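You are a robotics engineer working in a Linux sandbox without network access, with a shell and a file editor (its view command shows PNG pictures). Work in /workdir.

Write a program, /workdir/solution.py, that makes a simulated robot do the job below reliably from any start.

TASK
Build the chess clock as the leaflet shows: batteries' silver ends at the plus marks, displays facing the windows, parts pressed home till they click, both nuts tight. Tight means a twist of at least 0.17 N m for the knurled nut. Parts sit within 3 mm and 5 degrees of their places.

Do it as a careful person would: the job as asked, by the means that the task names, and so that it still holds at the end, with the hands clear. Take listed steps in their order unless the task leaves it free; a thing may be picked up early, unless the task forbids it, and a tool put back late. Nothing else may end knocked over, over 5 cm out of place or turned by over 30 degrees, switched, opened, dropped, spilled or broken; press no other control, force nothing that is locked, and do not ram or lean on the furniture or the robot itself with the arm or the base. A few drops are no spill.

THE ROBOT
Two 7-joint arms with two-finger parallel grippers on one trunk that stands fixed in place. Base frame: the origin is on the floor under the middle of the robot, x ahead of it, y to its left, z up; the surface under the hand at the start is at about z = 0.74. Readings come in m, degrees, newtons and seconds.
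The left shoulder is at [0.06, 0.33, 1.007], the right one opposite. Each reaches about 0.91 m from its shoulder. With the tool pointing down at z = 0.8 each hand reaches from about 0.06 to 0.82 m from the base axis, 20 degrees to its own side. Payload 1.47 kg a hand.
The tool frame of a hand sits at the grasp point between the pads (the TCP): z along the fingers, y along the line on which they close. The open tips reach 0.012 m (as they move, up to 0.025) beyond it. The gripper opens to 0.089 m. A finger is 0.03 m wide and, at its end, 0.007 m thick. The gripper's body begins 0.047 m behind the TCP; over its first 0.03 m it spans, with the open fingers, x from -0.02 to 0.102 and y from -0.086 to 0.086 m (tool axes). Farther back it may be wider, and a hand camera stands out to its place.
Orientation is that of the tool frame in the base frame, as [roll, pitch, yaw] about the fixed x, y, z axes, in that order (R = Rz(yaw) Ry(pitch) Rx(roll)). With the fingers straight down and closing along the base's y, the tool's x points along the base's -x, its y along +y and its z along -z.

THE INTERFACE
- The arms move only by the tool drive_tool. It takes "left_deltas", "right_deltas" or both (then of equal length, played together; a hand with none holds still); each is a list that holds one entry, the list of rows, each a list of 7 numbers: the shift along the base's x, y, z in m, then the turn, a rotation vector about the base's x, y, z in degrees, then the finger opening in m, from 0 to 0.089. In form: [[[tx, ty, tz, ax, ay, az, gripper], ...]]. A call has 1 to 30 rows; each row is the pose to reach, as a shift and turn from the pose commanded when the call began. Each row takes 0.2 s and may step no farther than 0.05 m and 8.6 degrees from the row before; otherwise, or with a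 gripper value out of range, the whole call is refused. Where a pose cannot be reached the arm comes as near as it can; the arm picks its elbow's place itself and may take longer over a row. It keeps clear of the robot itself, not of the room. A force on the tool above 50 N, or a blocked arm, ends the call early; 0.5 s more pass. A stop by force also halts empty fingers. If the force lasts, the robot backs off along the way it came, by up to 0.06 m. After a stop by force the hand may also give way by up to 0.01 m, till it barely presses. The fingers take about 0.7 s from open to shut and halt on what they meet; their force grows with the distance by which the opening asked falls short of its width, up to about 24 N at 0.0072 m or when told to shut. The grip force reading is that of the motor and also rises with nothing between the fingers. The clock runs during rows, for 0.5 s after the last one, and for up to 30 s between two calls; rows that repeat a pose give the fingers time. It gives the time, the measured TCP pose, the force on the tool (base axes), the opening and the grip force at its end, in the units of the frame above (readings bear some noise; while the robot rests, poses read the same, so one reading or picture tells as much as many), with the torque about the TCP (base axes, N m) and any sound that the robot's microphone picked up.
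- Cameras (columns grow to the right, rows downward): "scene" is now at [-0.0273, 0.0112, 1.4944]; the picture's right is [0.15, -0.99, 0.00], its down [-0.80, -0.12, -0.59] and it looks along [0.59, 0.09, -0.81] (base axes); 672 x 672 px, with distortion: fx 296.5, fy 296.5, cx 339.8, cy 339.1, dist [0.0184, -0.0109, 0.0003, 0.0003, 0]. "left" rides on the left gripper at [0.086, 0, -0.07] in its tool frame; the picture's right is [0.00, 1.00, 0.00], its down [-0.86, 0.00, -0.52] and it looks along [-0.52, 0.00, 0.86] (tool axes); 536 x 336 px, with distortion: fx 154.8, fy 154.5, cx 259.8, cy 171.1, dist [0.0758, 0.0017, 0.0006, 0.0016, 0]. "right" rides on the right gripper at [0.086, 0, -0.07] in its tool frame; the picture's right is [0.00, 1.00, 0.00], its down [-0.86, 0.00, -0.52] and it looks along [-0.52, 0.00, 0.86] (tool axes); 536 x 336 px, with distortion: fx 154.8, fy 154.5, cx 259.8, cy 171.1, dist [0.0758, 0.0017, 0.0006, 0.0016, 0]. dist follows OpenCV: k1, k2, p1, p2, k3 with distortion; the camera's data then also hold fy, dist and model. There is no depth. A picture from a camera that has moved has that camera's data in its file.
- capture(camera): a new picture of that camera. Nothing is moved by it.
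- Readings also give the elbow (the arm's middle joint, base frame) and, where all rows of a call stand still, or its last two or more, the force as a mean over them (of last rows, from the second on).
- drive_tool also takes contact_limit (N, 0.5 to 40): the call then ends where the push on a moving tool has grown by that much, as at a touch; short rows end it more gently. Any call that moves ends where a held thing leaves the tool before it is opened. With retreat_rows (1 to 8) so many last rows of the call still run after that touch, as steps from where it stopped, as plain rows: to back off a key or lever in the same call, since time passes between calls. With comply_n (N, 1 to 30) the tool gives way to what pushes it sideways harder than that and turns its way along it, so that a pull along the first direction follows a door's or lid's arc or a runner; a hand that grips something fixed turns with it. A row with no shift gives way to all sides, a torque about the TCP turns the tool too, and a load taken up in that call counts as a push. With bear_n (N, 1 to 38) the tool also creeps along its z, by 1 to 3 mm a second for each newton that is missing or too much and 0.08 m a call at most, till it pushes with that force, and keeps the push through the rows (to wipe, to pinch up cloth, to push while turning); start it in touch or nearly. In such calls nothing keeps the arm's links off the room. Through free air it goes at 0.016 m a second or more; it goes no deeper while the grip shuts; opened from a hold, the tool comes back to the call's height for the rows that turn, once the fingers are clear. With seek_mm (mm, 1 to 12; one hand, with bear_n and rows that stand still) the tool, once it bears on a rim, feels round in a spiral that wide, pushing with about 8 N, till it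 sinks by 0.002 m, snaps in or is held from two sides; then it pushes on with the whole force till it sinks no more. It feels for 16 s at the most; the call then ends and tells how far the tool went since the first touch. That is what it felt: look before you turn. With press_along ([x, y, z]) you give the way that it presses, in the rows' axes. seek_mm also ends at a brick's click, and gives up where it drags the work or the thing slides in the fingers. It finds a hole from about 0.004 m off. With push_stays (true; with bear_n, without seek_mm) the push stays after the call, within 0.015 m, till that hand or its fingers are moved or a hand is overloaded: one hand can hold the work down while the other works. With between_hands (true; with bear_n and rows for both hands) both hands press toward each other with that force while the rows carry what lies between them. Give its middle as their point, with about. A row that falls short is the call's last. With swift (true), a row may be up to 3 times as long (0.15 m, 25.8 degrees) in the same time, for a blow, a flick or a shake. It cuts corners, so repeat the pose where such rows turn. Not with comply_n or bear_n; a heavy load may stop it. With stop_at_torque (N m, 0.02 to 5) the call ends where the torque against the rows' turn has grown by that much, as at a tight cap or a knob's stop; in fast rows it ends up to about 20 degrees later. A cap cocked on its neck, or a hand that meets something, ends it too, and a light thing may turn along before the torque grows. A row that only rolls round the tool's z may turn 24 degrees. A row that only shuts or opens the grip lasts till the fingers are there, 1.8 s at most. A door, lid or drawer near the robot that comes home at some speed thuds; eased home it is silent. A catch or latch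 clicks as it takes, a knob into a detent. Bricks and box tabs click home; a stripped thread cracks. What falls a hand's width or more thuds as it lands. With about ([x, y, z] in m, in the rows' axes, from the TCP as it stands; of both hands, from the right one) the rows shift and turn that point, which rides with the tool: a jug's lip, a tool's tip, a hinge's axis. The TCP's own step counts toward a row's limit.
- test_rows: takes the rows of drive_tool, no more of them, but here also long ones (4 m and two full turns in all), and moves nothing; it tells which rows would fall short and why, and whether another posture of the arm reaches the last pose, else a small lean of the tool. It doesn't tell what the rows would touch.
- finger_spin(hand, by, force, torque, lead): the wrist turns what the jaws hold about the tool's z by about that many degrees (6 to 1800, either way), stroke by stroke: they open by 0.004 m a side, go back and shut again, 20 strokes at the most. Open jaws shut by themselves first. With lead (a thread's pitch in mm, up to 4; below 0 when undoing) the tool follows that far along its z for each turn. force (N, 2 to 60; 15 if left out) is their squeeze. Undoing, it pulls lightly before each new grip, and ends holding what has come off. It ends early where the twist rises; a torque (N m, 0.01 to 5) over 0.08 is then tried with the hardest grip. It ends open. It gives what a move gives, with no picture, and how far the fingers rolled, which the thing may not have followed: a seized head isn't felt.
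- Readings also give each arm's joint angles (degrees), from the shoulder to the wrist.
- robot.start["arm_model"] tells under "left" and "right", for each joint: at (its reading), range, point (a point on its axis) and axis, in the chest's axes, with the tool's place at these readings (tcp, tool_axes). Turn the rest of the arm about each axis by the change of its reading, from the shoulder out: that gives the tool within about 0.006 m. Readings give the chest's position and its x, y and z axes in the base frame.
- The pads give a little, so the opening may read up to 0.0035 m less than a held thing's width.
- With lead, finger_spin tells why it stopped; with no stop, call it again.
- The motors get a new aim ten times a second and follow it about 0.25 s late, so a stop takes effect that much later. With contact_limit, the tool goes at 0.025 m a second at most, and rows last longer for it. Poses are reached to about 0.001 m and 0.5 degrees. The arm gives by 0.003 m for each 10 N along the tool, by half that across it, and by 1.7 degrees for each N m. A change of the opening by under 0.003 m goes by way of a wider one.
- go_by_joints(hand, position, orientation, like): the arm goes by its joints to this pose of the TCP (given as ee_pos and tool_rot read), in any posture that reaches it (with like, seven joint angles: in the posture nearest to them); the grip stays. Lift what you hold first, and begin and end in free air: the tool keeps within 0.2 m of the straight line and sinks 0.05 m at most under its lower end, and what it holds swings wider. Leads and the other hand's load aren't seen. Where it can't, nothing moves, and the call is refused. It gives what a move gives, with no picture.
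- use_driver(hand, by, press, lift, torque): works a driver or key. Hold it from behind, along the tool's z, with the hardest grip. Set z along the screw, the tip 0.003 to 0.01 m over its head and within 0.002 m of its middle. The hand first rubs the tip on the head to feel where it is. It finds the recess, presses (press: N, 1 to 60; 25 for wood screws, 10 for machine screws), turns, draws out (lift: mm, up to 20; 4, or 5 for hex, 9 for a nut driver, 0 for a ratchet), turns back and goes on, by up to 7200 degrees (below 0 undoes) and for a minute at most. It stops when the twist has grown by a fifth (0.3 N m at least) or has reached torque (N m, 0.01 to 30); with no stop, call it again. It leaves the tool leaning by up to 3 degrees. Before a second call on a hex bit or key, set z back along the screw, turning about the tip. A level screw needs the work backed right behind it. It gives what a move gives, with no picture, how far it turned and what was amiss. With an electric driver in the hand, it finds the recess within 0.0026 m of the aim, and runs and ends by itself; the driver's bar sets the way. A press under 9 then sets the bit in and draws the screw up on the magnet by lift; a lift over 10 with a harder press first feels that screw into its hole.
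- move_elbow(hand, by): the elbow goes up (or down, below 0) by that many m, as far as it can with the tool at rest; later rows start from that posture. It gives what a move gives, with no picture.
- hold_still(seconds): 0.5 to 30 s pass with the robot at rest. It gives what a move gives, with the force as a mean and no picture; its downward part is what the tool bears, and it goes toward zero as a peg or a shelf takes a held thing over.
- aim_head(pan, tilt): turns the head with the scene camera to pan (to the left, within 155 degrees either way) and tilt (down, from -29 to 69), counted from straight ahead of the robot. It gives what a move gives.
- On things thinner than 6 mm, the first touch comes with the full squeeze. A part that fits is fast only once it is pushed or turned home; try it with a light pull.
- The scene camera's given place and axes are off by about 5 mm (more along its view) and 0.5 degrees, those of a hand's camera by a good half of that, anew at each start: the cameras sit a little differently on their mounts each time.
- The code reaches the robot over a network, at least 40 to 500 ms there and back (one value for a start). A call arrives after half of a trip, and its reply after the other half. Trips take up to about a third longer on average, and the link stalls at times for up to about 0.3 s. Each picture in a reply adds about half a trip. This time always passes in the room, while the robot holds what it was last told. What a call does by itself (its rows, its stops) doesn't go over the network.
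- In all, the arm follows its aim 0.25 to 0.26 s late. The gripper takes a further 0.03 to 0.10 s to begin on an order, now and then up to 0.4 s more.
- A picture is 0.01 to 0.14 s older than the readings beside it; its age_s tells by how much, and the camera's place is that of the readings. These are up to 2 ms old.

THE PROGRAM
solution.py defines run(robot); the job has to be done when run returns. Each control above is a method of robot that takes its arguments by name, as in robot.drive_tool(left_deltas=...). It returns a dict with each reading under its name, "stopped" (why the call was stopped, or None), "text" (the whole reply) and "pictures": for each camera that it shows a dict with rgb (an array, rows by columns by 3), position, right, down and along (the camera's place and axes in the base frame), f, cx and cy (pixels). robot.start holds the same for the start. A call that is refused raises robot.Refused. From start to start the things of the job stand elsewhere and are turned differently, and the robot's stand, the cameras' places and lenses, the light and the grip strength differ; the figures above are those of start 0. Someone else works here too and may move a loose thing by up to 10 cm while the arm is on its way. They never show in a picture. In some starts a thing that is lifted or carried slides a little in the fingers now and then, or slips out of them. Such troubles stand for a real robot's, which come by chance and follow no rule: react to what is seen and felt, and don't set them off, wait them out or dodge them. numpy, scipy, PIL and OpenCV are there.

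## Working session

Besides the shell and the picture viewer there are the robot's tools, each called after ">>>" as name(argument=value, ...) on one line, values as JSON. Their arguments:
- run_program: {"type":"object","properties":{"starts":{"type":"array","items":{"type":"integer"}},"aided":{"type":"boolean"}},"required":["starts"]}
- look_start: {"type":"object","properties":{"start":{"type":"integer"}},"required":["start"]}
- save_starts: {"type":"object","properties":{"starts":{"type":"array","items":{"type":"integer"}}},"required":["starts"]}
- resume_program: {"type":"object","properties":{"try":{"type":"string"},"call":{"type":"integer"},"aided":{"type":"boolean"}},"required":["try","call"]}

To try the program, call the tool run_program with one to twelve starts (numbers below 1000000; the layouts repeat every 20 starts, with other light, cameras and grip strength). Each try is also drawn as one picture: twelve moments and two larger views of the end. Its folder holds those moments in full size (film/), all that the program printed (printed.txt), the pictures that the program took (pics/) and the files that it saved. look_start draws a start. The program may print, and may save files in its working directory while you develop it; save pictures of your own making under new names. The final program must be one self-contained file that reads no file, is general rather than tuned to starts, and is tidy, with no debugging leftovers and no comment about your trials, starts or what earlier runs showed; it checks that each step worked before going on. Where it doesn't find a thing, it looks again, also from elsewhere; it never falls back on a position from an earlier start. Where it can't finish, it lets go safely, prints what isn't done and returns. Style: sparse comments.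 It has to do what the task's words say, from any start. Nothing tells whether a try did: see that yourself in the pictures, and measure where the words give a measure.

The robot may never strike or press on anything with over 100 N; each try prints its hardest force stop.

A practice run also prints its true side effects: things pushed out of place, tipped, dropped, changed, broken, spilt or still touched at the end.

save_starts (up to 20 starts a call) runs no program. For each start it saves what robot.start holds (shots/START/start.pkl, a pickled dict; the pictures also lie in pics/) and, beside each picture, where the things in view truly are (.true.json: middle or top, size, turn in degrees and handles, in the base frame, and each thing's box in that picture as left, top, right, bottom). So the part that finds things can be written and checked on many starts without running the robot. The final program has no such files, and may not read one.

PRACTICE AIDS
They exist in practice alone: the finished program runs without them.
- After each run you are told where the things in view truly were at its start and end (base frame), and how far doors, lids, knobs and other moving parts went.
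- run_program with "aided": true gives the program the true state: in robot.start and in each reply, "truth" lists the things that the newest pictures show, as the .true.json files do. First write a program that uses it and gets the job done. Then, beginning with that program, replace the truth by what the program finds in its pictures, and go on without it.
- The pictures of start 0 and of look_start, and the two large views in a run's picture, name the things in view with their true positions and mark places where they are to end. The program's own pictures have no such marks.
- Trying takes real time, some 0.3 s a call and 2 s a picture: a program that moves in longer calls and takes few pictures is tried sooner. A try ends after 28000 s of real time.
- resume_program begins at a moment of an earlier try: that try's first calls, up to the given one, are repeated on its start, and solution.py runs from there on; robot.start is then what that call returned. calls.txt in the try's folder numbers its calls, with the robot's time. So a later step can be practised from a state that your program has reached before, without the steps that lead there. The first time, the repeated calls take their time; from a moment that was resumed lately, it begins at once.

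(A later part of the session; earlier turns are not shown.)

```bash
cd /workdir && X='go_by_\|option\|orient\|resolve' ./sl 017 12 66 212 200 | grep -v 'track [^b]\|track bo\|track bl\|track ba' | head -70
```

```text
[69] found white button 0.93 [ 0.557 -0.521] 0 0
[69] looked [ 0.5465 -0.5282] missing []
[69] PLAN buzzer 2.66 ('right', 0.031, ([ 0.51, -0.3 , 0.77, 176.13, -0. , 0. ]), '0.00 0.00 32.48 -0.00 -180.00 -0.00') 
[71] track buzzer 1.0 144 0.01 -0.46 -0.63
[74] between True 0.12 144 1.73 -0.22 -1.00
The buzzer: it is not between the fingers.
[74] TROUBLE buzzer it is not between the fingers
[75] PLAN buzzer 2.66 ('right', 0.031, ([ 0.51, -0.3 , 0.77, 175.55, 0. , 0. ]), '0.00 0.00 32.48 -0.00 -180.00 -0.00') 
[77] track buzzer 0.01 142 -0.24 2.76 -0.00
[77] found buzzer 0.96 [ 0.558 -0.298] 0 0
The buzzer: it is not where it was.
[77] TROUBLE buzzer it is not where it was
[78] PLAN buzzer 2.7 ('right', 0.031, ([ 0.56, -0.3 , 0.77, 176.34, -0. , 0. ]), '0.00 0.00 32.48 -0.00 -180.00 -0.00') 
[80] track buzzer 1.0 145 -0.31 -0.07 0.46
[83] between True 0.88 151 -0.18 -0.12 3.62
[84] gripped buzzer 0.0145 [ 0.0348 0.1458 -0.5063] [-0.1, 0.3, 0.7]
[86] hold buzzer 0.77 84 [-0.3 0.7 -0. ] [ 0. 0.01 -0. ] true-est [ 0.5 0.1 -1. ]
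[93] shown 0.83 162 -2.13 -0.05 0.70 0.95 2.29 41.93 true-est [-0.4 -0.7 0.8]
[96] onward True 24.4 False
[96] SETDOWN buzzer [ 0.4665 -0.1362 0.7397] 8.537736462515939e-07 3.161968207566705e-06
 [98] r {cl: 2.5} F[0.1, -0.9, -0.6] w0.0145 r20: CONTACT
[112] FOUND buzzer [ 0.4651 -0.1365 0.7479] 0 true-est [0.9 0.5 0.1]
[112] PLAN buzzer 2.66 ('right', 0.031, ([ 0.47, -0.14, 0.77, 185.28, -0. , 0. ]), '0.00 0.00 32.48 -0.00 -180.00 -0.00') 
[119] between True 0.98 136 0.07 -0.00 3.88
[120] gripped buzzer 0.0151 [0.1587 0.1149 0.1933] [-0.1, -0.5, 0.5]
[122] hold buzzer 0.8 83 [-0.1 0.8 0. ] [ 0. 0.01 -0. ] true-est [ 0.7 0.5 -0.8]
[129] shown 0.84 162 -3.22 -0.13 21.81 -178.17 15.83 -9.54 true-est [-0.1 -1.3 4.9]
[132] onward True inf False
[132] SETDOWN buzzer [ 0.4665 -0.1362 0.7397] 173.841441544334 36.00000038267274
 [135] r {cl: 2.5} F[0.8, 0.0, 0.1] w0.0151 r17: CONTACT
[149] FOUND buzzer [ 0.4647 -0.1368 0.7479] 0 true-est [ 0.3 -0.2 0.1]
[149] PLAN buzzer 2.66 ('right', 0.031, ([ 0.46, -0.14, 0.77, 176.25, -0. , 0. ]), '0.00 0.00 32.48 -0.00 -180.00 -0.00') 
[155] between True 0.92 138 0.23 -0.44 -3.21
[156] gripped buzzer 0.0149 [ 0.2447 -0.1325 0.2937] [0.1, -0.8, 0.2]
[158] hold buzzer 0.78 82 [-0.1 0.7 0. ] [ 0. 0.01 -0. ] true-est [ 0.3 -0.2 -0.7]
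[165] shown 0.7 207 -4.12 -0.28 21.72 -163.49 65.65 -13.03 true-est [-1.1 -0.1 4.5]
[168] onward True inf False
[168] SETDOWN buzzer [ 0.4665 -0.1362 0.7397] 170.91606346886374 36.00000039607928
 [171] r {cl: 2.5} F[0.2, 0.4, 0.4] w0.0149 r18: CONTACT
[185] FOUND buzzer [ 0.4641 -0.1378 0.7479] 0 true-est [ 0.9 -0.2 0.1]
[185] PLAN buzzer 2.66 ('right', 0.031, ([ 0.46, -0.14, 0.77, 185.08, -0. , 0. ]), '0.00 0.00 32.48 -0.00 -180.00 -0.00') 
[192] between True 0.95 138 -0.34 0.19 -3.39
[193] gripped buzzer 0.0148 [-0.0867 0.0292 -0.1064] [0.3, 0.6, 0.0]
[195] hold buzzer 0.8 85 [-0.6 0.5 -0.1] [ 0. 0.01 -0. ] true-est [ 0.6 -0.4 -0.1]
[202] shown 0.87 173 -2.57 0.12 0.29 -0.08 2.71 30.32 true-est [-0.5 -0.3 -0.5]
[205] onward True 9.2 False
[208] hold buzzer 0.89 66 [-0.5 -1.7 -0. ] [-0. 0.01 -0. ] true-est [-0.4 0.6 -0.5]
 [209] r {cl: 6} F[-0.2, -2.1, 0.9] w0.0148 r15: CONTACT
 [210] r seek F[1.8, -0.9, 0.8] w0.0148 went: [-0.0014, -0.001, -0.0142] | heard: snap | r3: sank; the commanded pose is now the measured one
[210] seek -0.37 1.37 0.88 2.49 -0.53 0.86
```

```bash
cd /workdir && ./sl 017 5 70 102 200 | grep -v "^The\|PLAN"; echo; ./sl 017 6 78 110 200| grep -v "^The\|PLAN"; echo; ./sl 017 11 108 150 200| grep -v "^The\|PLAN"; python3 ex/tab.py 017 'shown' | head -40
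```

```text
[73] shown 0.81 175 -1.63 0.60 0.21 1.82 2.62 44.88 true-est [-1.4 0.6 0.2]
[76] onward True 21.3 False
[79] hold buzzer 0.98 58 [-0.4 0.9 -0. ] [0. 0.01 0. ] true-est [ 0.6 -0.7 -0. ]
 [81] r seek F[-1.4, 0.1, 0.9] w0.0148 went: [0.0003, 0.0002, -0.0006] | r3: sank; the commanded pose is now the measured one
[81] seek 0.11 0.02 0.80 0.01 0.06 -0.28
 [82] r {cl: 20} F[-0.2, -0.8, 2.1] w0.0148 r11: CONTACT
[82] push 0.25 0.26 1.30 0.08 -0.01 -0.28
[82] TROUBLE buzzer it did not click home
[84] hold buzzer 0.88 64 [-0.1 0.1 0. ] [-0. 0. 0.] true-est [ 0.6 -0.7 0.2]
[92] shown 0.83 188 -1.19 -0.57 -3.29 1.42 0.80 89.78 true-est [-1.1 0.5 -0.8]
[95] onward False 2.7 False
[97] hold buzzer 0.91 70 [-1.3 -0.9 -0.2] [ 0. 0.01 -0.01] true-est [ 0.3 -0.4 -0.1]
 [99] r seek F[-0.1, 0.6, 1.6] w0.0148 went: [0.0, 0.0002, -0.0008] | heard: snap | r3: sank; the commanded pose is now the measured one
[99] seek -0.07 0.12 0.57 0.28 0.07 -0.01
[102] verify buzzer 1.0 85 0.7
[102] DONE buzzer board 634.75 -100.48 739.82 0.00 0.00 0.19 true-est [-0.7 0.5 1. ]

[80] shown 0.76 200 0.44 -0.88 1.02 0.20 2.03 52.95 true-est [-0.5 -0.7 0.9]
[85] onward True 18.8 False
[88] hold buzzer 0.9 51 [0.5 0.8 0.1] [0. 0.01 0. ] true-est [-0.8 0.4 0. ]
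 [89] r {cl: 6} F[-1.2, -0.7, 1.0] w0.0148 r8: CONTACT
 [90] r seek F[-0.4, -1.3, 0.7] w0.0148 went: [-0.0015, -0.0013, -0.0215] | r3: sank; the commanded pose is now the measured one
[90] seek -0.88 -0.60 30.33 1.20 -0.31 1.37
[90] TROUBLE buzzer it did not click home
[92] hold buzzer 0.9 61 [-0.2 0.3 0. ] [0. 0.01 0. ] true-est [-0.1 0.3 0.6]
[100] shown 0.89 201 -1.12 -0.24 -0.42 0.66 0.57 -2.06 true-est [-0.8 -0.4 -0.4]
[103] onward False 16.3 False
[106] hold buzzer 0.86 50 [0.1 0.8 0. ] [0. 0.01 0. ] true-est [-1.4 0.2 -0. ]
 [107] r {cl: 6} F[-0.3, -1.0, 0.6] w0.0148 r12: CONTACT
 [108] r seek F[0.0, -1.5, -0.7] w0.0148 went: [-0.0066, -0.0015, -0.0101] | r3: sank; the commanded pose is now the measured one
[108] seek -5.86 -0.44 20.23 1.84 -0.72 1.44
[108] TROUBLE buzzer it did not click home
[110] hold buzzer 0.81 64 [-0.8 0. -0.1] [ 0. 0.01 -0. ] true-est [-0.3 0.5 -0.5]

[110] shown 0.78 174 -0.30 -1.76 -0.03 0.47 3.50 34.90 true-est [-0.8 0.3 -0.3]
[115] onward True 3.6 False
[117] hold buzzer 0.87 76 [-0.2 -0.2 0. ] [ 0. -0.01 -0. ] true-est [ 0.3 0.5 -0.1]
 [119] r seek F[-0.3, -0.5, 3.4] w0.0147 went: [-0.0008, 0.0, 0.0003] | r3: sank; the commanded pose is now the measured one
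[119] seek 0.16 -0.26 1.65 0.44 0.95 -0.77
 [120] r {cl: 20} F[-1.1, -1.6, 4.0] w0.0147 r12: CONTACT
[120] push 0.25 -0.38 1.55 0.59 1.34 -0.58
[120] TROUBLE buzzer it did not click home
[122] hold buzzer 0.94 70 [0.2 0.3 0.1] [ 0. -0.01 -0. ] true-est [-0.6 -0.2 -0.1]
[129] shown 0.77 168 -0.12 0.32 0.04 1.32 -0.16 0.03 true-est [-1.5 0.6 0.1]
[132] onward False 4.4 False
[134] hold buzzer 0.89 76 [-0.4 -0.2 0. ] [ 0. -0.01 -0. ] true-est [-0.5 0.1 -0.3]
 [136] r seek F[1.2, 5.8, 6.3] w0.0147 went: [-0.0024, -0.0084, 0.0]
[136] seek 0.89 7.65 6.47 -0.68 0.64 0.76
[136] TROUBLE buzzer it did not click home
[138] hold buzzer 0.31 72 [2.1 0.1 0.3] [0. 0. 0.] true-est [-0.4 0.5 3. ]
[145] shown 0.91 150 0.61 -0.30 -1.83 -11.33 -15.37 -9.46 true-est [-1. 0.1 0.8]
[148] onward False inf False
[148] SETDOWN buzzer [ 0.3175 -0.1463 0.7401] 8.537736462515939e-07 5.715838215012451e-10
```

```bash
cd /workdir && X='go_by_\|option\|orient\|resolve' ./sl 017 1 62 100 200 | grep -v 'track [^b]\|track bo\|track bl\|track bu' | head -30; for s in 0 1 3 4 5 6 7 9 10 11 12 19; do echo -n "$s: "; grep -h "onward\|DONE" keep/017/017_start$s/log.txt | awk '/onward/{printf "%s%s ", $4, ($3=="True"?"":"!")} /DONE/{printf "%s| ", substr($3,1,3)}'; echo; done
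```

```text
[65] track battery 0.67 180 0.37 -0.30 0.07
 [67] l {cl: 6} F[-0.4, 1.5, 0.9] w0.0299 r6: CONTACT
[68] between False 0.59 184 0.22 0.58 0.14
[68] gripped battery 0.0299 [0.3959 0.8396 4.3235] [-0.4, 1.5, 0.9]
The battery: the fingers did not close on it.
[69] TROUBLE battery the fingers did not close on it
[82] FOUND battery [0.3982 0.2413 0.7469] 0 true-est [-0.2 -0.3 0.1]
[82] PLAN battery 4.36 ('left', 0.03, ([ 0.4 , 0.24, 0.77, 159.95, 0. , 0. ]), '-7.00 -0.00 28.96 180.00 -0.00 -0.00') 
[90] between True 0.39 187 -0.24 -0.33 0.00 0.00 -0.00 1.06
[91] gripped battery 0.0137 [ 0.5752 -0.1371 0.4591] [-0.6, -0.3, 0.2]
[93] hold battery 0.66 82 [ 0.1 -0.6 0.1] [-0. 0.11 0.01] true-est [-0.1 0.6 -0.2]
[93] onward True 3.9 False
[95] hold battery 0.95 76 [-1. 0.2 0.1] [0. 0.09 0.03] true-est [ 1.2 0.5 -0.6]
[97] laid -1.24 -0.23 5.94 -0.10 -0.30 -0.10 [-0.36, -2.48, 0.5] [-0.05, -0.04, 0.0]
 [98] l {cl: 3} F[0.2, -1.4, -0.3] w0.0137 r5: CONTACT
[98] laid -1.14 0.11 4.74 -0.20 -0.30 -0.10 [0.2, -1.4, -0.3]
0: 2.7 2.2 tim| 3.5 bat| 3.0 3.0 bat| 
1: 3.9 bat| 0.2 dis| 0.2 inf inf 0.2 dis| 
3: 0.2 dis| 0.2 dis| 0.0 lon| 2.3 0.0 sho| 
4: 2.9 bat| 2.9 bat| 0.0 0.0 whi| 0.0 0.0 yel| 
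5: 21.3 2.7! buz| 2.8 tim| 4.0 5.8 bat| 3.1 bat| 0.2 dis| 0.2 dis| 0.0 lon| 2.1 inf 1.3 win| 0.0 sho| 0.0 sho| 1.0 top| 0.3 nut| 0.4 nut| 0.0 whi| 0.0 0.0! 0.0 bla| 0.0 yel| 0.1 red| 
6: 18.8 16.3! 11.9! buz| 2.2 tim| 4.0 bat| 3.0 bat| 0.2 dis| 0.3 dis| 0.0 lon| 1.8 win| 0.0 sho| 0.0 sho| 0.9 top| 0.2 nut| 0.5 nut| 0.0 whi| 0.0 bla| 0.1 yel| 0.0 red| 
7: 5.5 buz| 2.8 tim| 4.0 bat| 3.1 bat| 0.2 dis| 0.2 dis| 0.4 lon| 2.1 win| 0.0 sho| 0.0 sho| 1.0 top| 0.5 nut| 0.4 nut| 0.0 whi| 0.0 bla| 0.0 yel| 0.1 red| 
9: 12.5 buz| 2.3 tim| 4.1 bat| 2.9 bat| 0.4 dis| 0.3 dis| 0.0 lon| 2.2 win| 0.0 sho| 0.0 sho| 1.0 top| 0.4 0.5! nut| 0.4 nut| 0.0 whi| 0.0 bla| 0.1 yel| 0.1 red| 
10: inf 2.5 buz| 2.2 tim| 3.8 bat| 2.9 bat| 0.3 dis| 0.2 dis| 0.0 lon| 1.8 win| 0.0 sho| 0.0 sho| 0.8 top| 0.5 nut| 0.3 nut| 0.0 whi| 0.0 bla| 0.0 yel| 0.0 red| 
11: 3.6 4.4! inf! 1.9 buz| 2.6 tim| 3.6 bat| 3.0 bat| 0.2 dis| 0.1 dis| 0.0 lon| 1.7 win| 0.0 sho| 0.0 sho| 1.1 0.3! top| 0.4 nut| 0.6 nut| 0.0 whi| 0.0 bla| 0.2! yel| 0.1 red| 
12: 24.4 inf inf 9.2 buz| 2.7 tim| 3.9 bat| 3.9 bat| 0.4 dis| 0.3 dis| 0.0 lon| 2.0 win| 0.0 sho| 0.0 sho| 0.9 top| 0.1! 0.3 nut| 0.8 nut| 0.0 whi| 0.0 bla| 0.1 yel| 0.1 red| 
19: 2.2 buz| 2.5! tim| 2.7 bat| 3.2 bat| 0.2 dis| 0.2 dis| 0.0 lon| 2.1 win| 0.0 sho| 0.0 sho| 0.8 top| 0.4 nut| 0.3 nut| 0.0 whi| 0.0 bla| 0.0 0.2! yel| 0.1 0.3! red| 
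```

```bash
cd /workdir && for s in 0 1 4 5 6 7 9 10 11 12 19; do grep -h -A1 "laid\|lies\|pressed" keep/017/017_start$s/log.txt | grep "laid\|lies\|pressed\|snap" | sed 's/  */ /g; s/drive_.*F/F/; s/true-est//; s/| stopped.*//; s/stops so far[^|]*//' | awk -v s=$s '{sub(/^ ?\[[0-9]*\]/,""); printf "%s", $0} /pressed/{print " <" s}' | cut -c1-260; done
```

```text
 F[0.3, -0.8, 0.6] w0.0003 stopped in row 2 (left hand): the force on the tool changed by as much as was asked; the commanded pose now lies on the row's line, as far along as the tool got F[-1.2, 1.5, 0.8] w0.0003 stopped in row 2 (left hand): the force on the
 laid -0.43 1.18 9.65 0.00 -0.14 -0.16 [-0.21, 0.23, 7.17] [0.0, 0.07, 0.0] F[-0.7, -0.4, 1.7] w0.0139  laid -0.73 1.04 10.13 -0.10 0.06 -0.06 [-0.7, -0.4, 1.7] lies  [0.3 0.7 7. ] pressed [-2.7 0.6 14. ] <0
 F[-0.4, 1.5, 0.9] w0.0299 stopped in row 6 (left hand): the force on the tool changed by as much as was asked; the commanded pose now lies on the row's line, as far along as the tool got laid -1.24 -0.23 5.94 -0.10 -0.30 -0.10 [-0.36, -2.48, 0.5] [-0.05, -0.0
 F[1.1, 0.9, -0.1] w0.0377 stopped in row 21 (right hand): the force on the tool changed by as much as was asked; the commanded pose now lies on the row's line, as far along as the tool got
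 laid -1.75 -0.07 7.19 0.00 0.10 -0.01 [-0.06, -1.38, -0.5] [-0.04, -0.01, -0.01] F[-0.6, -0.1, -1.0] w0.0141 stopped in row 3 (left hand): the force on the tool changed by as much as was asked; the commanded pose now lies on the row's line, as far along as th
 laid -1.57 0.31 6.73 0.00 -0.14 0.05 [-0.27, -2.04, -0.57] [-0.04, 0.02, 0.01] F[0.7, -1.0, -0.3] w0.0137 stopped in row 4 (left hand): the force on the tool changed by as much as was asked; the commanded pose now lies on the row's line, as far along as the t
 F[-0.2, -0.8, 2.1] w0.0148 stopped in row 11 (right hand): the force on the tool changed by as much as was asked; the commanded pose now lies on the row's line, as far along as the tool got F[1.1, -0.1, 1.0] w0.0141 stopped in row 20 (left hand): the force on
 laid 1.11 0.32 6.02 0.09 -0.48 -0.25 [-0.66, -4.09, 0.5] [-0.09, 0.02, 0.02] F[-0.9, -3.4, 1.1] w0.0139 stopped in row 4 (right hand): the force on the tool changed by as much as was asked; the commanded pose now lies on the row's line, as far along as the to
 F[-0.8, 0.7, 0.6] w0.004 stopped in row 21 (left hand): the force on the tool changed by as much as was asked; the commanded pose now lies on the row's line, as far along as the tool got F[-0.8, -0.2, 0.8] w0.0041 stopped in row 19 (right hand): the force on 
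 F[-1.2, -0.7, 1.0] w0.0148 stopped in row 8 (right hand): the force on the tool changed by as much as was asked; the commanded pose now lies on the row's line, as far along as the tool got F[-0.3, -1.0, 0.6] w0.0148 stopped in row 12 (right hand): the force o
 laid -2.16 0.01 7.26 0.00 -0.09 -0.09 [-0.07, -0.18, -0.43] [0.05, 0.0, 0.0] F[0.1, -0.6, 1.0] w0.0137 stopped in row 6 (left hand): the force on the tool changed by as much as was asked; the commanded pose now lies on the row's line, as far along as the tool
 F[-0.6, 0.3, 1.7] w0.0037 stopped in row 20 (left hand): the force on the tool changed by as much as was asked; the commanded pose now lies on the row's line, as far along as the tool got F[0.5, -0.8, 0.5] w0.0038 stopped in row 20 (left hand): the force on t
 F[0.6, 0.1, -0.2] w0.0139 stopped in row 20 (left hand): the force on the tool changed by as much as was asked; the commanded pose now lies on the row's line, as far along as the tool got laid 0.10 -0.14 4.67 -0.30 -0.32 -0.12 [0.14, -4.31, 0.7] [-0.12, 0.01,
 laid -0.77 -0.32 7.19 0.20 0.10 0.09 [-0.45, -3.36, 1.07] [-0.09, -0.01, -0.07] laid -0.46 0.00 5.69 0.30 0.10 -0.01 [-0.8, -3.6, 0.6] lies  [-0.8 -0.1 6. ] pressed [ 0. 1.3 13.8] <7
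 F[-0.1, 0.3, 0.1] w0.004 stopped in row 20 (left hand): the force on the tool changed by as much as was asked; the commanded pose now lies on the row's line, as far along as the tool got F[-1.3, 0.3, 0.3] w0.0037 stopped in row 19 (left hand): the force on th
 laid -0.62 -0.33 6.52 -0.10 -0.06 0.16 [-0.1, -2.03, 0.11] [-0.09, -0.01, 0.01] F[1.0, -1.2, -0.2] w0.014 stopped in row 5 (left hand): the force on the tool changed by as much as was asked; the commanded pose now lies on the row's line, as far along as the t
 laid -0.01 0.19 5.83 0.40 0.05 -0.33 [0.3, -4.04, 0.29] [-0.08, -0.02, -0.01] laid -0.61 0.40 5.53 0.40 0.05 -0.33 [0.4, -4.5, 2.7] lies  [ 0.5 -0.7 6. ] pressed [-1.3 0.3 13.4] <9
 F[0.9, -0.2, 0.4] w0.0042 stopped in row 20 (left hand): the force on the tool changed by as much as was asked; the commanded pose now lies on the row's line, as far along as the tool got F[-0.8, -0.2, 0.9] w0.004 stopped in row 19 (left hand): the force on t
 F[-0.3, -0.2, 0.6] w0.0147 stopped in row 19 (left hand): the force on the tool changed by as much as was asked; the commanded pose now lies on the row's line, as far along as the tool got laid -1.58 0.58 6.46 0.10 -0.12 0.09 [-0.31, -1.72, -0.12] [-0.05, 0.0
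 laid -1.09 0.38 7.41 0.10 -0.10 -0.02 [-0.52, -2.43, -0.13] [-0.07, -0.01, 0.05] F[-0.2, -3.1, -0.5] w0.0138 stopped in row 4 (left hand): the force on the tool changed by as much as was asked; the commanded pose now lies on the row's line, as far along as th
 F[-0.9, 0.5, 0.6] w0.0039 stopped in row 19 (left hand): the force on the tool changed by as much as was asked; the commanded pose now lies on the row's line, as far along as the tool got F[-1.0, 0.8, 0.2] w0.0043 stopped in row 19 (left hand): the force on t
 F[-1.1, -1.6, 4.0] w0.0147 stopped in row 12 (right hand): the force on the tool changed by as much as was asked; the commanded pose now lies on the row's line, as far along as the tool got F[0.1, -0.9, 1.2] w0.0147 stopped in row 17 (right hand): the force o
 laid -0.44 1.00 5.96 -0.00 -0.40 -0.23 [0.12, -3.81, 0.62] [-0.1, -0.03, 0.01] F[0.7, -2.3, -0.3] w0.014 stopped in row 5 (right hand): the force on the tool changed by as much as was asked; the commanded pose now lies on the row's line, as far along as the t
 F[-0.4, -0.6, 0.4] w0.0042 stopped in row 20 (left hand): the force on the tool changed by as much as was asked; the commanded pose now lies on the row's line, as far along as the tool got F[-0.9, 0.1, 0.3] w0.0041 stopped in row 19 (left hand): the force on 
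 F[0.1, -0.9, -0.6] w0.0145 stopped in row 20 (right hand): the force on the tool changed by as much as was asked; the commanded pose now lies on the row's line, as far along as the tool got F[0.8, 0.0, 0.1] w0.0151 stopped in row 17 (right hand): the force on
 laid -1.11 -0.27 6.87 0.00 -0.03 0.00 [0.56, -1.93, -0.08] [-0.01, 0.01, 0.04] F[0.2, -1.1, 0.8] w0.0142 stopped in row 5 (right hand): the force on the tool changed by as much as was asked; the commanded pose now lies on the row's line, as far along as the t
 F[-0.4, 0.3, 1.1] w0.0039 stopped in row 20 (left hand): the force on the tool changed by as much as was asked; the commanded pose now lies on the row's line, as far along as the tool got F[-0.4, 0.8, 0.5] w0.004 stopped in row 20 (left hand): the force on th
 laid -0.70 0.76 6.18 -0.00 0.14 0.08 [-0.69, -3.45, 0.27] [-0.08, 0.0, 0.0] F[-0.5, -0.9, -0.5] w0.014 stopped in row 6 (right hand): the force on the tool changed by as much as was asked; the commanded pose now lies on the row's line, as far along as the too
 laid 0.02 0.04 6.08 0.20 -0.19 -0.25 [0.6, -2.81, -0.5] [-0.04, -0.03, 0.01] F[0.0, -1.6, -0.8] w0.0142 stopped in row 5 (right hand): the force on the tool changed by as much as was asked; the commanded pose now lies on the row's line, as far along as the to
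 F[-1.3, 0.4, 0.8] w0.0037 stopped in row 20 (left hand): the force on the tool changed by as much as was asked; the commanded pose now lies on the row's line, as far along as the tool got F[-0.2, -0.6, 0.2] w0.0038 stopped in row 19 (left hand): the force on 
```

```bash
cd /workdir && cat > ex/bat.py <<'EOF'
import sys,re,glob
for f in sorted(glob.glob(f'/workdir/keep/{sys.argv[1]}/*/log.txt')):
    s=f.split('start')[1].split('/')[0]; row=[]; 
    for l in open(f):
        if ' laid ' in l:
            v=re.findall(r'-?\d+\.\d*',l); row.append('(%s %s %s Fz %s)'%(v[0],v[1],v[2],v[8]))
        elif ' lies ' in l: row.append(re.sub(' +',' ',l.split('true-est')[-1].strip()))
        elif row and 'snap' in l: row.append('SNAP')
        elif ' pressed ' in l: print(s,*row,re.sub(' +',' ',l.split('pressed')[1].strip())); row=[]
EOF
python3 ex/bat.py 017; python3 ex/shows.py keep/017/017_start1 'battery' 65 66 2 600
```

```text
0 [110] drive_ l {'contact_limit': 6} F[0.3, -0.8, 0.6] w0.0003 stopped in row 2 (left hand): the force on the tool changed by as much as was asked; the commanded pose now lies on the row's line, as far along as the tool got [124] drive_ l {'contact_limit': 6} F[-1.2, 1.5, 0.8] w0.0003 stopped in row 2 (left hand): the force on the tool changed by as much as was asked; the commanded pose now lies on the row's line, as far along as the tool got [138] drive_ l {'contact_limit': 6} F[-0.6, 1.1, 2.1] w0.0003 stopped in row 2 (left hand): the force on the tool changed by as much as was asked; the commanded pose now lies on the row's line, as far along as the tool got [154] drive_ r {'contact_limit': 6} F[0.3, 2.4, 0.4] w0.0 stopped in row 13 (right hand): the force on the tool changed by as much as was asked; the commanded pose now lies on the row's line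, as far along as the tool got [176] drive_ l {'contact_limit': 6} F[0.1, 0.1, 2.2] w0.0003 stops so far: 1, the hardest at 50 N | stopped in row 2 (left hand): the force on the tool changed by as much as was asked; the commanded pose now lies on the row's line, as far along as the tool got [193] drive_ l {'contact_limit': 6} F[-0.1, -0.1, 1.3] w0.0003 stops so far: 3, the hardest at 50 N | stopped in row 2 (left hand): the force on the tool changed by as much as was asked; the commanded pose now lies on the row's line, as far along as the tool got [211] drive_ l {'contact_limit': 6} F[-0.7, -0.7, 1.3] w0.0003 stops so far: 5, the hardest at 50 N | stopped in row 2 (left hand): the force on the tool changed by as much as was asked; the commanded pose now lies on the row's line, as far along as the tool got [227] drive_ l {'contact_limit': 6} F[-0.5, 0.6, 2.2] w0.0003 stops so far: 6, the hardest at 50 N | stopped in row 2 (left hand): the force on the tool changed by as much as was asked; the commanded pose now lies on the row's line, as far along as the tool got [242] drive_ l {'contact_limit': 6} F[-0.1, 0.3, -0.1] w0.0003 stops so far: 7, the hardest at 50 N | stopped in row 2 (left hand): the force on the tool changed by as much as was asked; the commanded pose now lies on the row's line, as far along as the tool got [256] drive_ l {'contact_limit': 6} F[0.0, 1.4, 2.4] w0.0003 stops so far: 7, the hardest at 50 N | stopped in row 2 (left hand): the force on the tool changed by as much as was asked; the commanded pose now lies on the row's line, as far along as the tool got [270] drive_ l {'contact_limit': 6} F[-0.5, -0.7, 0.6] w0.0003 stops so far: 7, the hardest at 50 N | stopped in row 2 (left hand): the force on the tool changed by as much as was asked; the commanded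 pose now lies on the row's line, as far along as the tool got [284] drive_ l {'contact_limit': 6} F[-1.7, 1.0, 2.9] w0.0003 stops so far: 7, the hardest at 50 N | stopped in row 2 (left hand): the force on the tool changed by as much as was asked; the commanded pose now lies on the row's line, as far along as the tool got [302] drive_ l {'contact_limit': 6} F[0.7, 0.8, 0.3] w0.0003 stops so far: 9, the hardest at 50 N | stopped in row 2 (left hand): the force on the tool changed by as much as was asked; the commanded pose now lies on the row's line, as far along as the tool got [316] drive_ l {'contact_limit': 6} F[0.5, 0.8, 2.6] w0.0003 stops so far: 9, the hardest at 50 N | stopped in row 2 (left hand): the force on the tool changed by as much as was asked; the commanded pose now lies on the row's line, as far along as the tool got [334] drive_ l {'contact_limit': 6} F[-0.9, 0.8, 0.8] w0.0003 stops so far: 11, the hardest at 50 N | stopped in row 2 (left hand): the force on the tool changed by as much as was asked; the commanded pose now lies on the row's line, as far along as the tool got [350] drive_ l {'contact_limit': 6} F[-0.9, 0.4, 1.8] w0.0003 stops so far: 12, the hardest at 50 N | stopped in row 2 (left hand): the force on the tool changed by as much as was asked; the commanded pose now lies on the row's line, as far along as the tool got SNAP (-1.10 -0.06 6.27 Fz 0.17) [389] drive_ l {'contact_limit': 3} F[0.0, 0.3, -1.3] w0.0142 stops so far: 12, the hardest at 50 N | stopped in row 4 (left hand): the force on the tool changed by as much as was asked; the commanded pose now lies on the row's line, as far along as the tool got (-1.25 0.69 5.06 Fz -1.3) [-0.1 0.2 5. ] SNAP [-1.6 2.1 13.6]
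0 (-0.43 1.18 9.65 Fz 7.17) [459] drive_ l {'contact_limit': 3} F[-0.7, -0.4, 1.7] w0.0139 stops so far: 12, the hardest at 50 N | stopped in row 4 (left hand): the force on the tool changed by as much as was asked; the commanded pose now lies on the row's line, as far along as the tool got (-0.73 1.04 10.13 Fz 1.7) [0.3 0.7 7. ] SNAP [-2.7 0.6 14. ]
1 [67] drive_ l {'contact_limit': 6} F[-0.4, 1.5, 0.9] w0.0299 stopped in row 6 (left hand): the force on the tool changed by as much as was asked; the commanded pose now lies on the row's line, as far along as the tool got (-1.24 -0.23 5.94 Fz 0.5) [98] drive_ l {'contact_limit': 3} F[0.2, -1.4, -0.3] w0.0137 stopped in row 5 (left hand): the force on the tool changed by as much as was asked; the commanded pose now lies on the row's line, as far along as the tool got (-1.14 0.11 4.74 Fz -0.3) [-0.8 -2. 5.1] SNAP [-1. 3.3 13.8]
10 [86] drive_ l {'contact_limit': 2.5} F[-0.3, -0.2, 0.6] w0.0147 stopped in row 19 (left hand): the force on the tool changed by as much as was asked; the commanded pose now lies on the row's line, as far along as the tool got SNAP SNAP (-1.58 0.58 6.46 Fz -0.12) [167] drive_ l {'contact_limit': 3} F[0.4, -0.9, -0.7] w0.0142 stopped in row 5 (left hand): the force on the tool changed by as much as was asked; the commanded pose now lies on the row's line, as far along as the tool got (-1.43 0.28 4.87 Fz -0.7) [-0.4 0.2 4.8] SNAP [-1. 2. 13.8]
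10 (-1.09 0.38 7.41 Fz -0.13) [188] drive_ l {'contact_limit': 3} F[-0.2, -3.1, -0.5] w0.0138 stopped in row 4 (left hand): the force on the tool changed by as much as was asked; the commanded pose now lies on the row's line, as far along as the tool got (-0.59 0.68 5.71 Fz -0.5) [-0.8 0.1 5.8] SNAP [-1.8 2.2 13.4]
11 [120] drive_ r {'contact_limit': 20} F[-1.1, -1.6, 4.0] w0.0147 stopped in row 12 (right hand): the force on the tool changed by as much as was asked; the commanded pose now lies on the row's line, as far along as the tool got [151] drive_ r {'contact_limit': 2.5} F[0.1, -0.9, 1.2] w0.0147 stopped in row 17 (right hand): the force on the tool changed by as much as was asked; the commanded pose now lies on the row's line, as far along as the tool got SNAP SNAP (-0.50 -0.13 5.74 Fz 1.21) [227] drive_ r {'contact_limit': 3} F[0.5, -1.7, 0.0] w0.0139 stopped in row 5 (right hand): the force on the tool changed by as much as was asked; the commanded pose now lies on the row's line, as far along as the tool got (-0.40 -0.13 5.14 Fz 0.0) [-2.2 -1.3 4.9] SNAP [-1.2 2.1 14.7]
11 (-0.44 1.00 5.96 Fz 0.62) [249] drive_ r {'contact_limit': 3} F[0.7, -2.3, -0.3] w0.014 stopped in row 5 (right hand): the force on the tool changed by as much as was asked; the commanded pose now lies on the row's line, as far along as the tool got (0.00 0.92 4.85 Fz -0.3) [-1.7 0.6 4.9] SNAP [-0.1 2.6 14.7]
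12 [98] drive_ r {'contact_limit': 2.5} F[0.1, -0.9, -0.6] w0.0145 stopped in row 20 (right hand): the force on the tool changed by as much as was asked; the commanded pose now lies on the row's line, as far along as the tool got [135] drive_ r {'contact_limit': 2.5} F[0.8, 0.0, 0.1] w0.0151 stopped in row 17 (right hand): the force on the tool changed by as much as was asked; the commanded pose now lies on the row's line, as far along as the tool got [171] drive_ r {'contact_limit': 2.5} F[0.2, 0.4, 0.4] w0.0149 stopped in row 18 (right hand): the force on the tool changed by as much as was asked; the commanded pose now lies on the row's line, as far along as the tool got [209] drive_ r {'contact_limit': 6} F[-0.2, -2.1, 0.9] w0.0148 stopped in row 15 (right hand): the force on the tool changed by as much as was asked; the commanded pose now lies on the row's line, as far along as the tool got SNAP [228] drive_ l {'contact_limit': 2.5} F[-0.4, -0.5, 0.7] w0.0159 stopped in row 21 (left hand): the force on the tool changed by as much as was asked; the commanded pose now lies on the row's line, as far along as the tool got SNAP (-0.83 0.06 6.32 Fz 0.25) (-0.78 0.71 5.03 Fz 2.1) [-1.9 -0.2 6.3] SNAP [-1. 2.9 14.2]
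12 (-1.11 -0.27 6.87 Fz -0.08) [291] drive_ r {'contact_limit': 3} F[0.2, -1.1, 0.8] w0.0142 stopped in row 5 (right hand): the force on the tool changed by as much as was asked; the commanded pose now lies on the row's line, as far along as the tool got (-1.18 0.83 5.77 Fz 0.8) [-1.2 0.3 6.3] SNAP [-1.9 2.1 14.1]
19 (-0.70 0.76 6.18 Fz 0.27) [136] drive_ r {'contact_limit': 3} F[-0.5, -0.9, -0.5] w0.014 stopped in row 6 (right hand): the force on the tool changed by as much as was asked; the commanded pose now lies on the row's line, as far along as the tool got (-0.40 0.66 5.18 Fz -0.5) [-2.3 -1.8 6. ] SNAP [-14.9 2.7 20.9]
19 (0.02 0.04 6.08 Fz -0.5) [159] drive_ r {'contact_limit': 3} F[0.0, -1.6, -0.8] w0.0142 stopped in row 5 (right hand): the force on the tool changed by as much as was asked; the commanded pose now lies on the row's line, as far along as the tool got (-0.03 0.10 5.27 Fz -0.8) [-0.6 -0. 6. ] SNAP [ 0.2 2.2 14.4]
4 (-1.75 -0.07 7.19 Fz -0.5) [71] drive_ l {'contact_limit': 3} F[-0.6, -0.1, -1.0] w0.0141 stopped in row 3 (left hand): the force on the tool changed by as much as was asked; the commanded pose now lies on the row's line, as far along as the tool got (-1.05 -0.17 6.29 Fz -1.0) [ 0.2 -0.1 6.3] SNAP [-3.7 1.4 14. ]
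4 (-1.57 0.31 6.73 Fz -0.57) [93] drive_ l {'contact_limit': 3} F[0.7, -1.0, -0.3] w0.0137 stopped in row 4 (left hand): the force on the tool changed by as much as was asked; the commanded pose now lies on the row's line, as far along as the tool got (-1.32 0.52 5.41 Fz -0.3) [-0.6 0.8 5.3] SNAP [-2.3 3.3 14. ]
5 [82] drive_ r {'contact_limit': 20} F[-0.2, -0.8, 2.1] w0.0148 stopped in row 11 (right hand): the force on the tool changed by as much as was asked; the commanded pose now lies on the row's line, as far along as the tool got SNAP SNAP [137] drive_ l {'contact_limit': 2.5} F[1.1, -0.1, 1.0] w0.0141 stopped in row 20 (left hand): the force on the tool changed by as much as was asked; the commanded pose now lies on the row's line, as far along as the tool got [179] drive_ r {'contact_limit': 6} F[-1.0, 0.6, 0.7] w0.0001 stopped in row 2 (right hand): the force on the tool changed by as much as was asked; the commanded pose now lies on the row's line, as far along as the tool got [195] drive_ r {'contact_limit': 6} F[-0.4, 0.2, 0.4] w0.0001 stopped in row 2 (right hand): the force on the tool changed by as much as was asked; the commanded pose now lies on the row's line, as far along as the tool got [211] drive_ r {'contact_limit': 6} F[-0.5, 0.6, 1.1] w0.0001 stopped in row 3 (right hand): the force on the tool changed by as much as was asked; the commanded pose now lies on the row's line, as far along as the tool got [227] drive_ r {'contact_limit': 6} F[-0.3, 0.0, 0.8] w0.0001 stopped in row 3 (right hand): the force on the tool changed by as much as was asked; the commanded pose now lies on the row's line, as far along as the tool got [243] drive_ r {'contact_limit': 6} F[0.0, 0.0, 0.9] w0.0001 stopped in row 3 (right hand): the force on the tool changed by as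 much as was asked; the commanded pose now lies on the row's line, as far along as the tool got [259] drive_ r {'contact_limit': 6} F[0.2, -0.9, 0.7] w0.0001 stopped in row 10 (right hand): the force on the tool changed by as much as was asked; the commanded pose now lies on the row's line, as far along as the tool got [275] drive_ r {'contact_limit': 6} F[1.4, -0.1, 0.8] w0.0001 stopped in row 3 (right hand): the force on the tool changed by as much as was asked; the commanded pose now lies on the row's line, as far along as the tool got [291] drive_ r {'contact_limit': 6} F[-0.2, 0.1, -0.2] w0.0001 stopped in row 3 (right hand): the force on the tool changed by as much as was asked; the commanded pose now lies on the row's line, as far along as the tool got [307] drive_ r {'contact_limit': 6} F[0.9, 0.1, 0.9] w0.0001 stopped in row 3 (right hand): the force on the tool changed by as much as was asked; the commanded pose now lies on the row's line, as far along as the tool got [323] drive_ r {'contact_limit': 6} F[0.1, 0.7, 0.7] w0.0001 stopped in row 8 (right hand): the force on the tool changed by as much as was asked; the commanded pose now lies on the row's line, as far along as the tool got [339] drive_ r {'contact_limit': 6} F[-0.3, -0.2, -0.6] w0.0001 stopped in row 2 (right hand): the force on the tool changed by as much as was asked; the commanded pose now lies on the row's line, as far along as the tool got [355] drive_ r {'contact_limit': 6} F[-0.3, -1.6, 0.1] w0.0001 stopped in row 3 (right hand): the force on the tool changed by as much as was asked; the commanded pose now lies on the row's line, as far along as the tool got [371] drive_ r {'contact_limit': 6} F[-0.5, -0.1, 0.7] w0.0001 stopped in row 3 (right hand): the force on the tool changed by as much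 as was asked; the commanded pose now lies on the row's line, as far along as the tool got (-0.32 -0.20 5.89 Fz 1.07) (-0.68 0.10 5.21 Fz 3.4) [-2.3 -3.5 6.2] SNAP [12.9 2.1 18.9]
5 (1.11 0.32 6.02 Fz 0.5) [423] drive_ r {'contact_limit': 3} F[-0.9, -3.4, 1.1] w0.0139 stopped in row 4 (right hand): the force on the tool changed by as much as was asked; the commanded pose now lies on the row's line, as far along as the tool got (0.72 0.79 5.21 Fz 1.1) [-1. -1.5 6.2] SNAP [ 6.2 0.9 16.9]
6 [89] drive_ r {'contact_limit': 6} F[-1.2, -0.7, 1.0] w0.0148 stopped in row 8 (right hand): the force on the tool changed by as much as was asked; the commanded pose now lies on the row's line, as far along as the tool got [107] drive_ r {'contact_limit': 6} F[-0.3, -1.0, 0.6] w0.0148 stopped in row 12 (right hand): the force on the tool changed by as much as was asked; the commanded pose now lies on the row's line, as far along as the tool got SNAP SNAP (-1.34 0.25 6.71 Fz 0.27) [167] drive_ l {'contact_limit': 3} F[-0.1, -1.0, -0.6] w0.014 stopped in row 5 (left hand): the force on the tool changed by as much as was asked; the commanded pose now lies on the row's line, as far along as the tool got (-1.33 0.55 5.41 Fz -0.6) [-1.5 0.3 5.2] SNAP [-1.5 2.3 13.9]
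6 (-2.16 0.01 7.26 Fz -0.43) [190] drive_ l {'contact_limit': 3} F[0.1, -0.6, 1.0] w0.0137 stopped in row 6 (left hand): the force on the tool changed by as much as was asked; the commanded pose now lies on the row's line, as far along as the tool got (-1.50 0.09 4.77 Fz 1.0) [-1.1 -0.3 6.2] SNAP [-1.3 2.2 14.1]
7 [113] drive_ l {'contact_limit': 2.5} F[0.6, 0.1, -0.2] w0.0139 stopped in row 20 (left hand): the force on the tool changed by as much as was asked; the commanded pose now lies on the row's line, as far along as the tool got (0.10 -0.14 4.67 Fz 0.7) [133] drive_ r {'contact_limit': 3} F[0.3, -4.0, 0.8] w0.0139 stopped in row 3 (right hand): the force on the tool changed by as much as was asked; the commanded pose now lies on the row's line, as far along as the tool got (-0.00 -0.09 4.60 Fz 0.8) [-2.6 -2.6 6. ] SNAP [-4.3 1.9 14.4]
7 (-0.77 -0.32 7.19 Fz 1.07) (-0.46 0.00 5.69 Fz 0.6) [-0.8 -0.1 6. ] SNAP [ 0. 1.3 13.8]
9 (-0.62 -0.33 6.52 Fz 0.11) [147] drive_ l {'contact_limit': 3} F[1.0, -1.2, -0.2] w0.014 stopped in row 5 (left hand): the force on the tool changed by as much as was asked; the commanded pose now lies on the row's line, as far along as the tool got (-0.82 -0.13 6.12 Fz -0.2) [-0.3 -0.3 5. ] SNAP [-0.4 1. 13.6]
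9 (-0.01 0.19 5.83 Fz 0.29) (-0.61 0.40 5.53 Fz 2.7) [ 0.5 -0.7 6. ] SNAP [-1.3 0.3 13.4]
```

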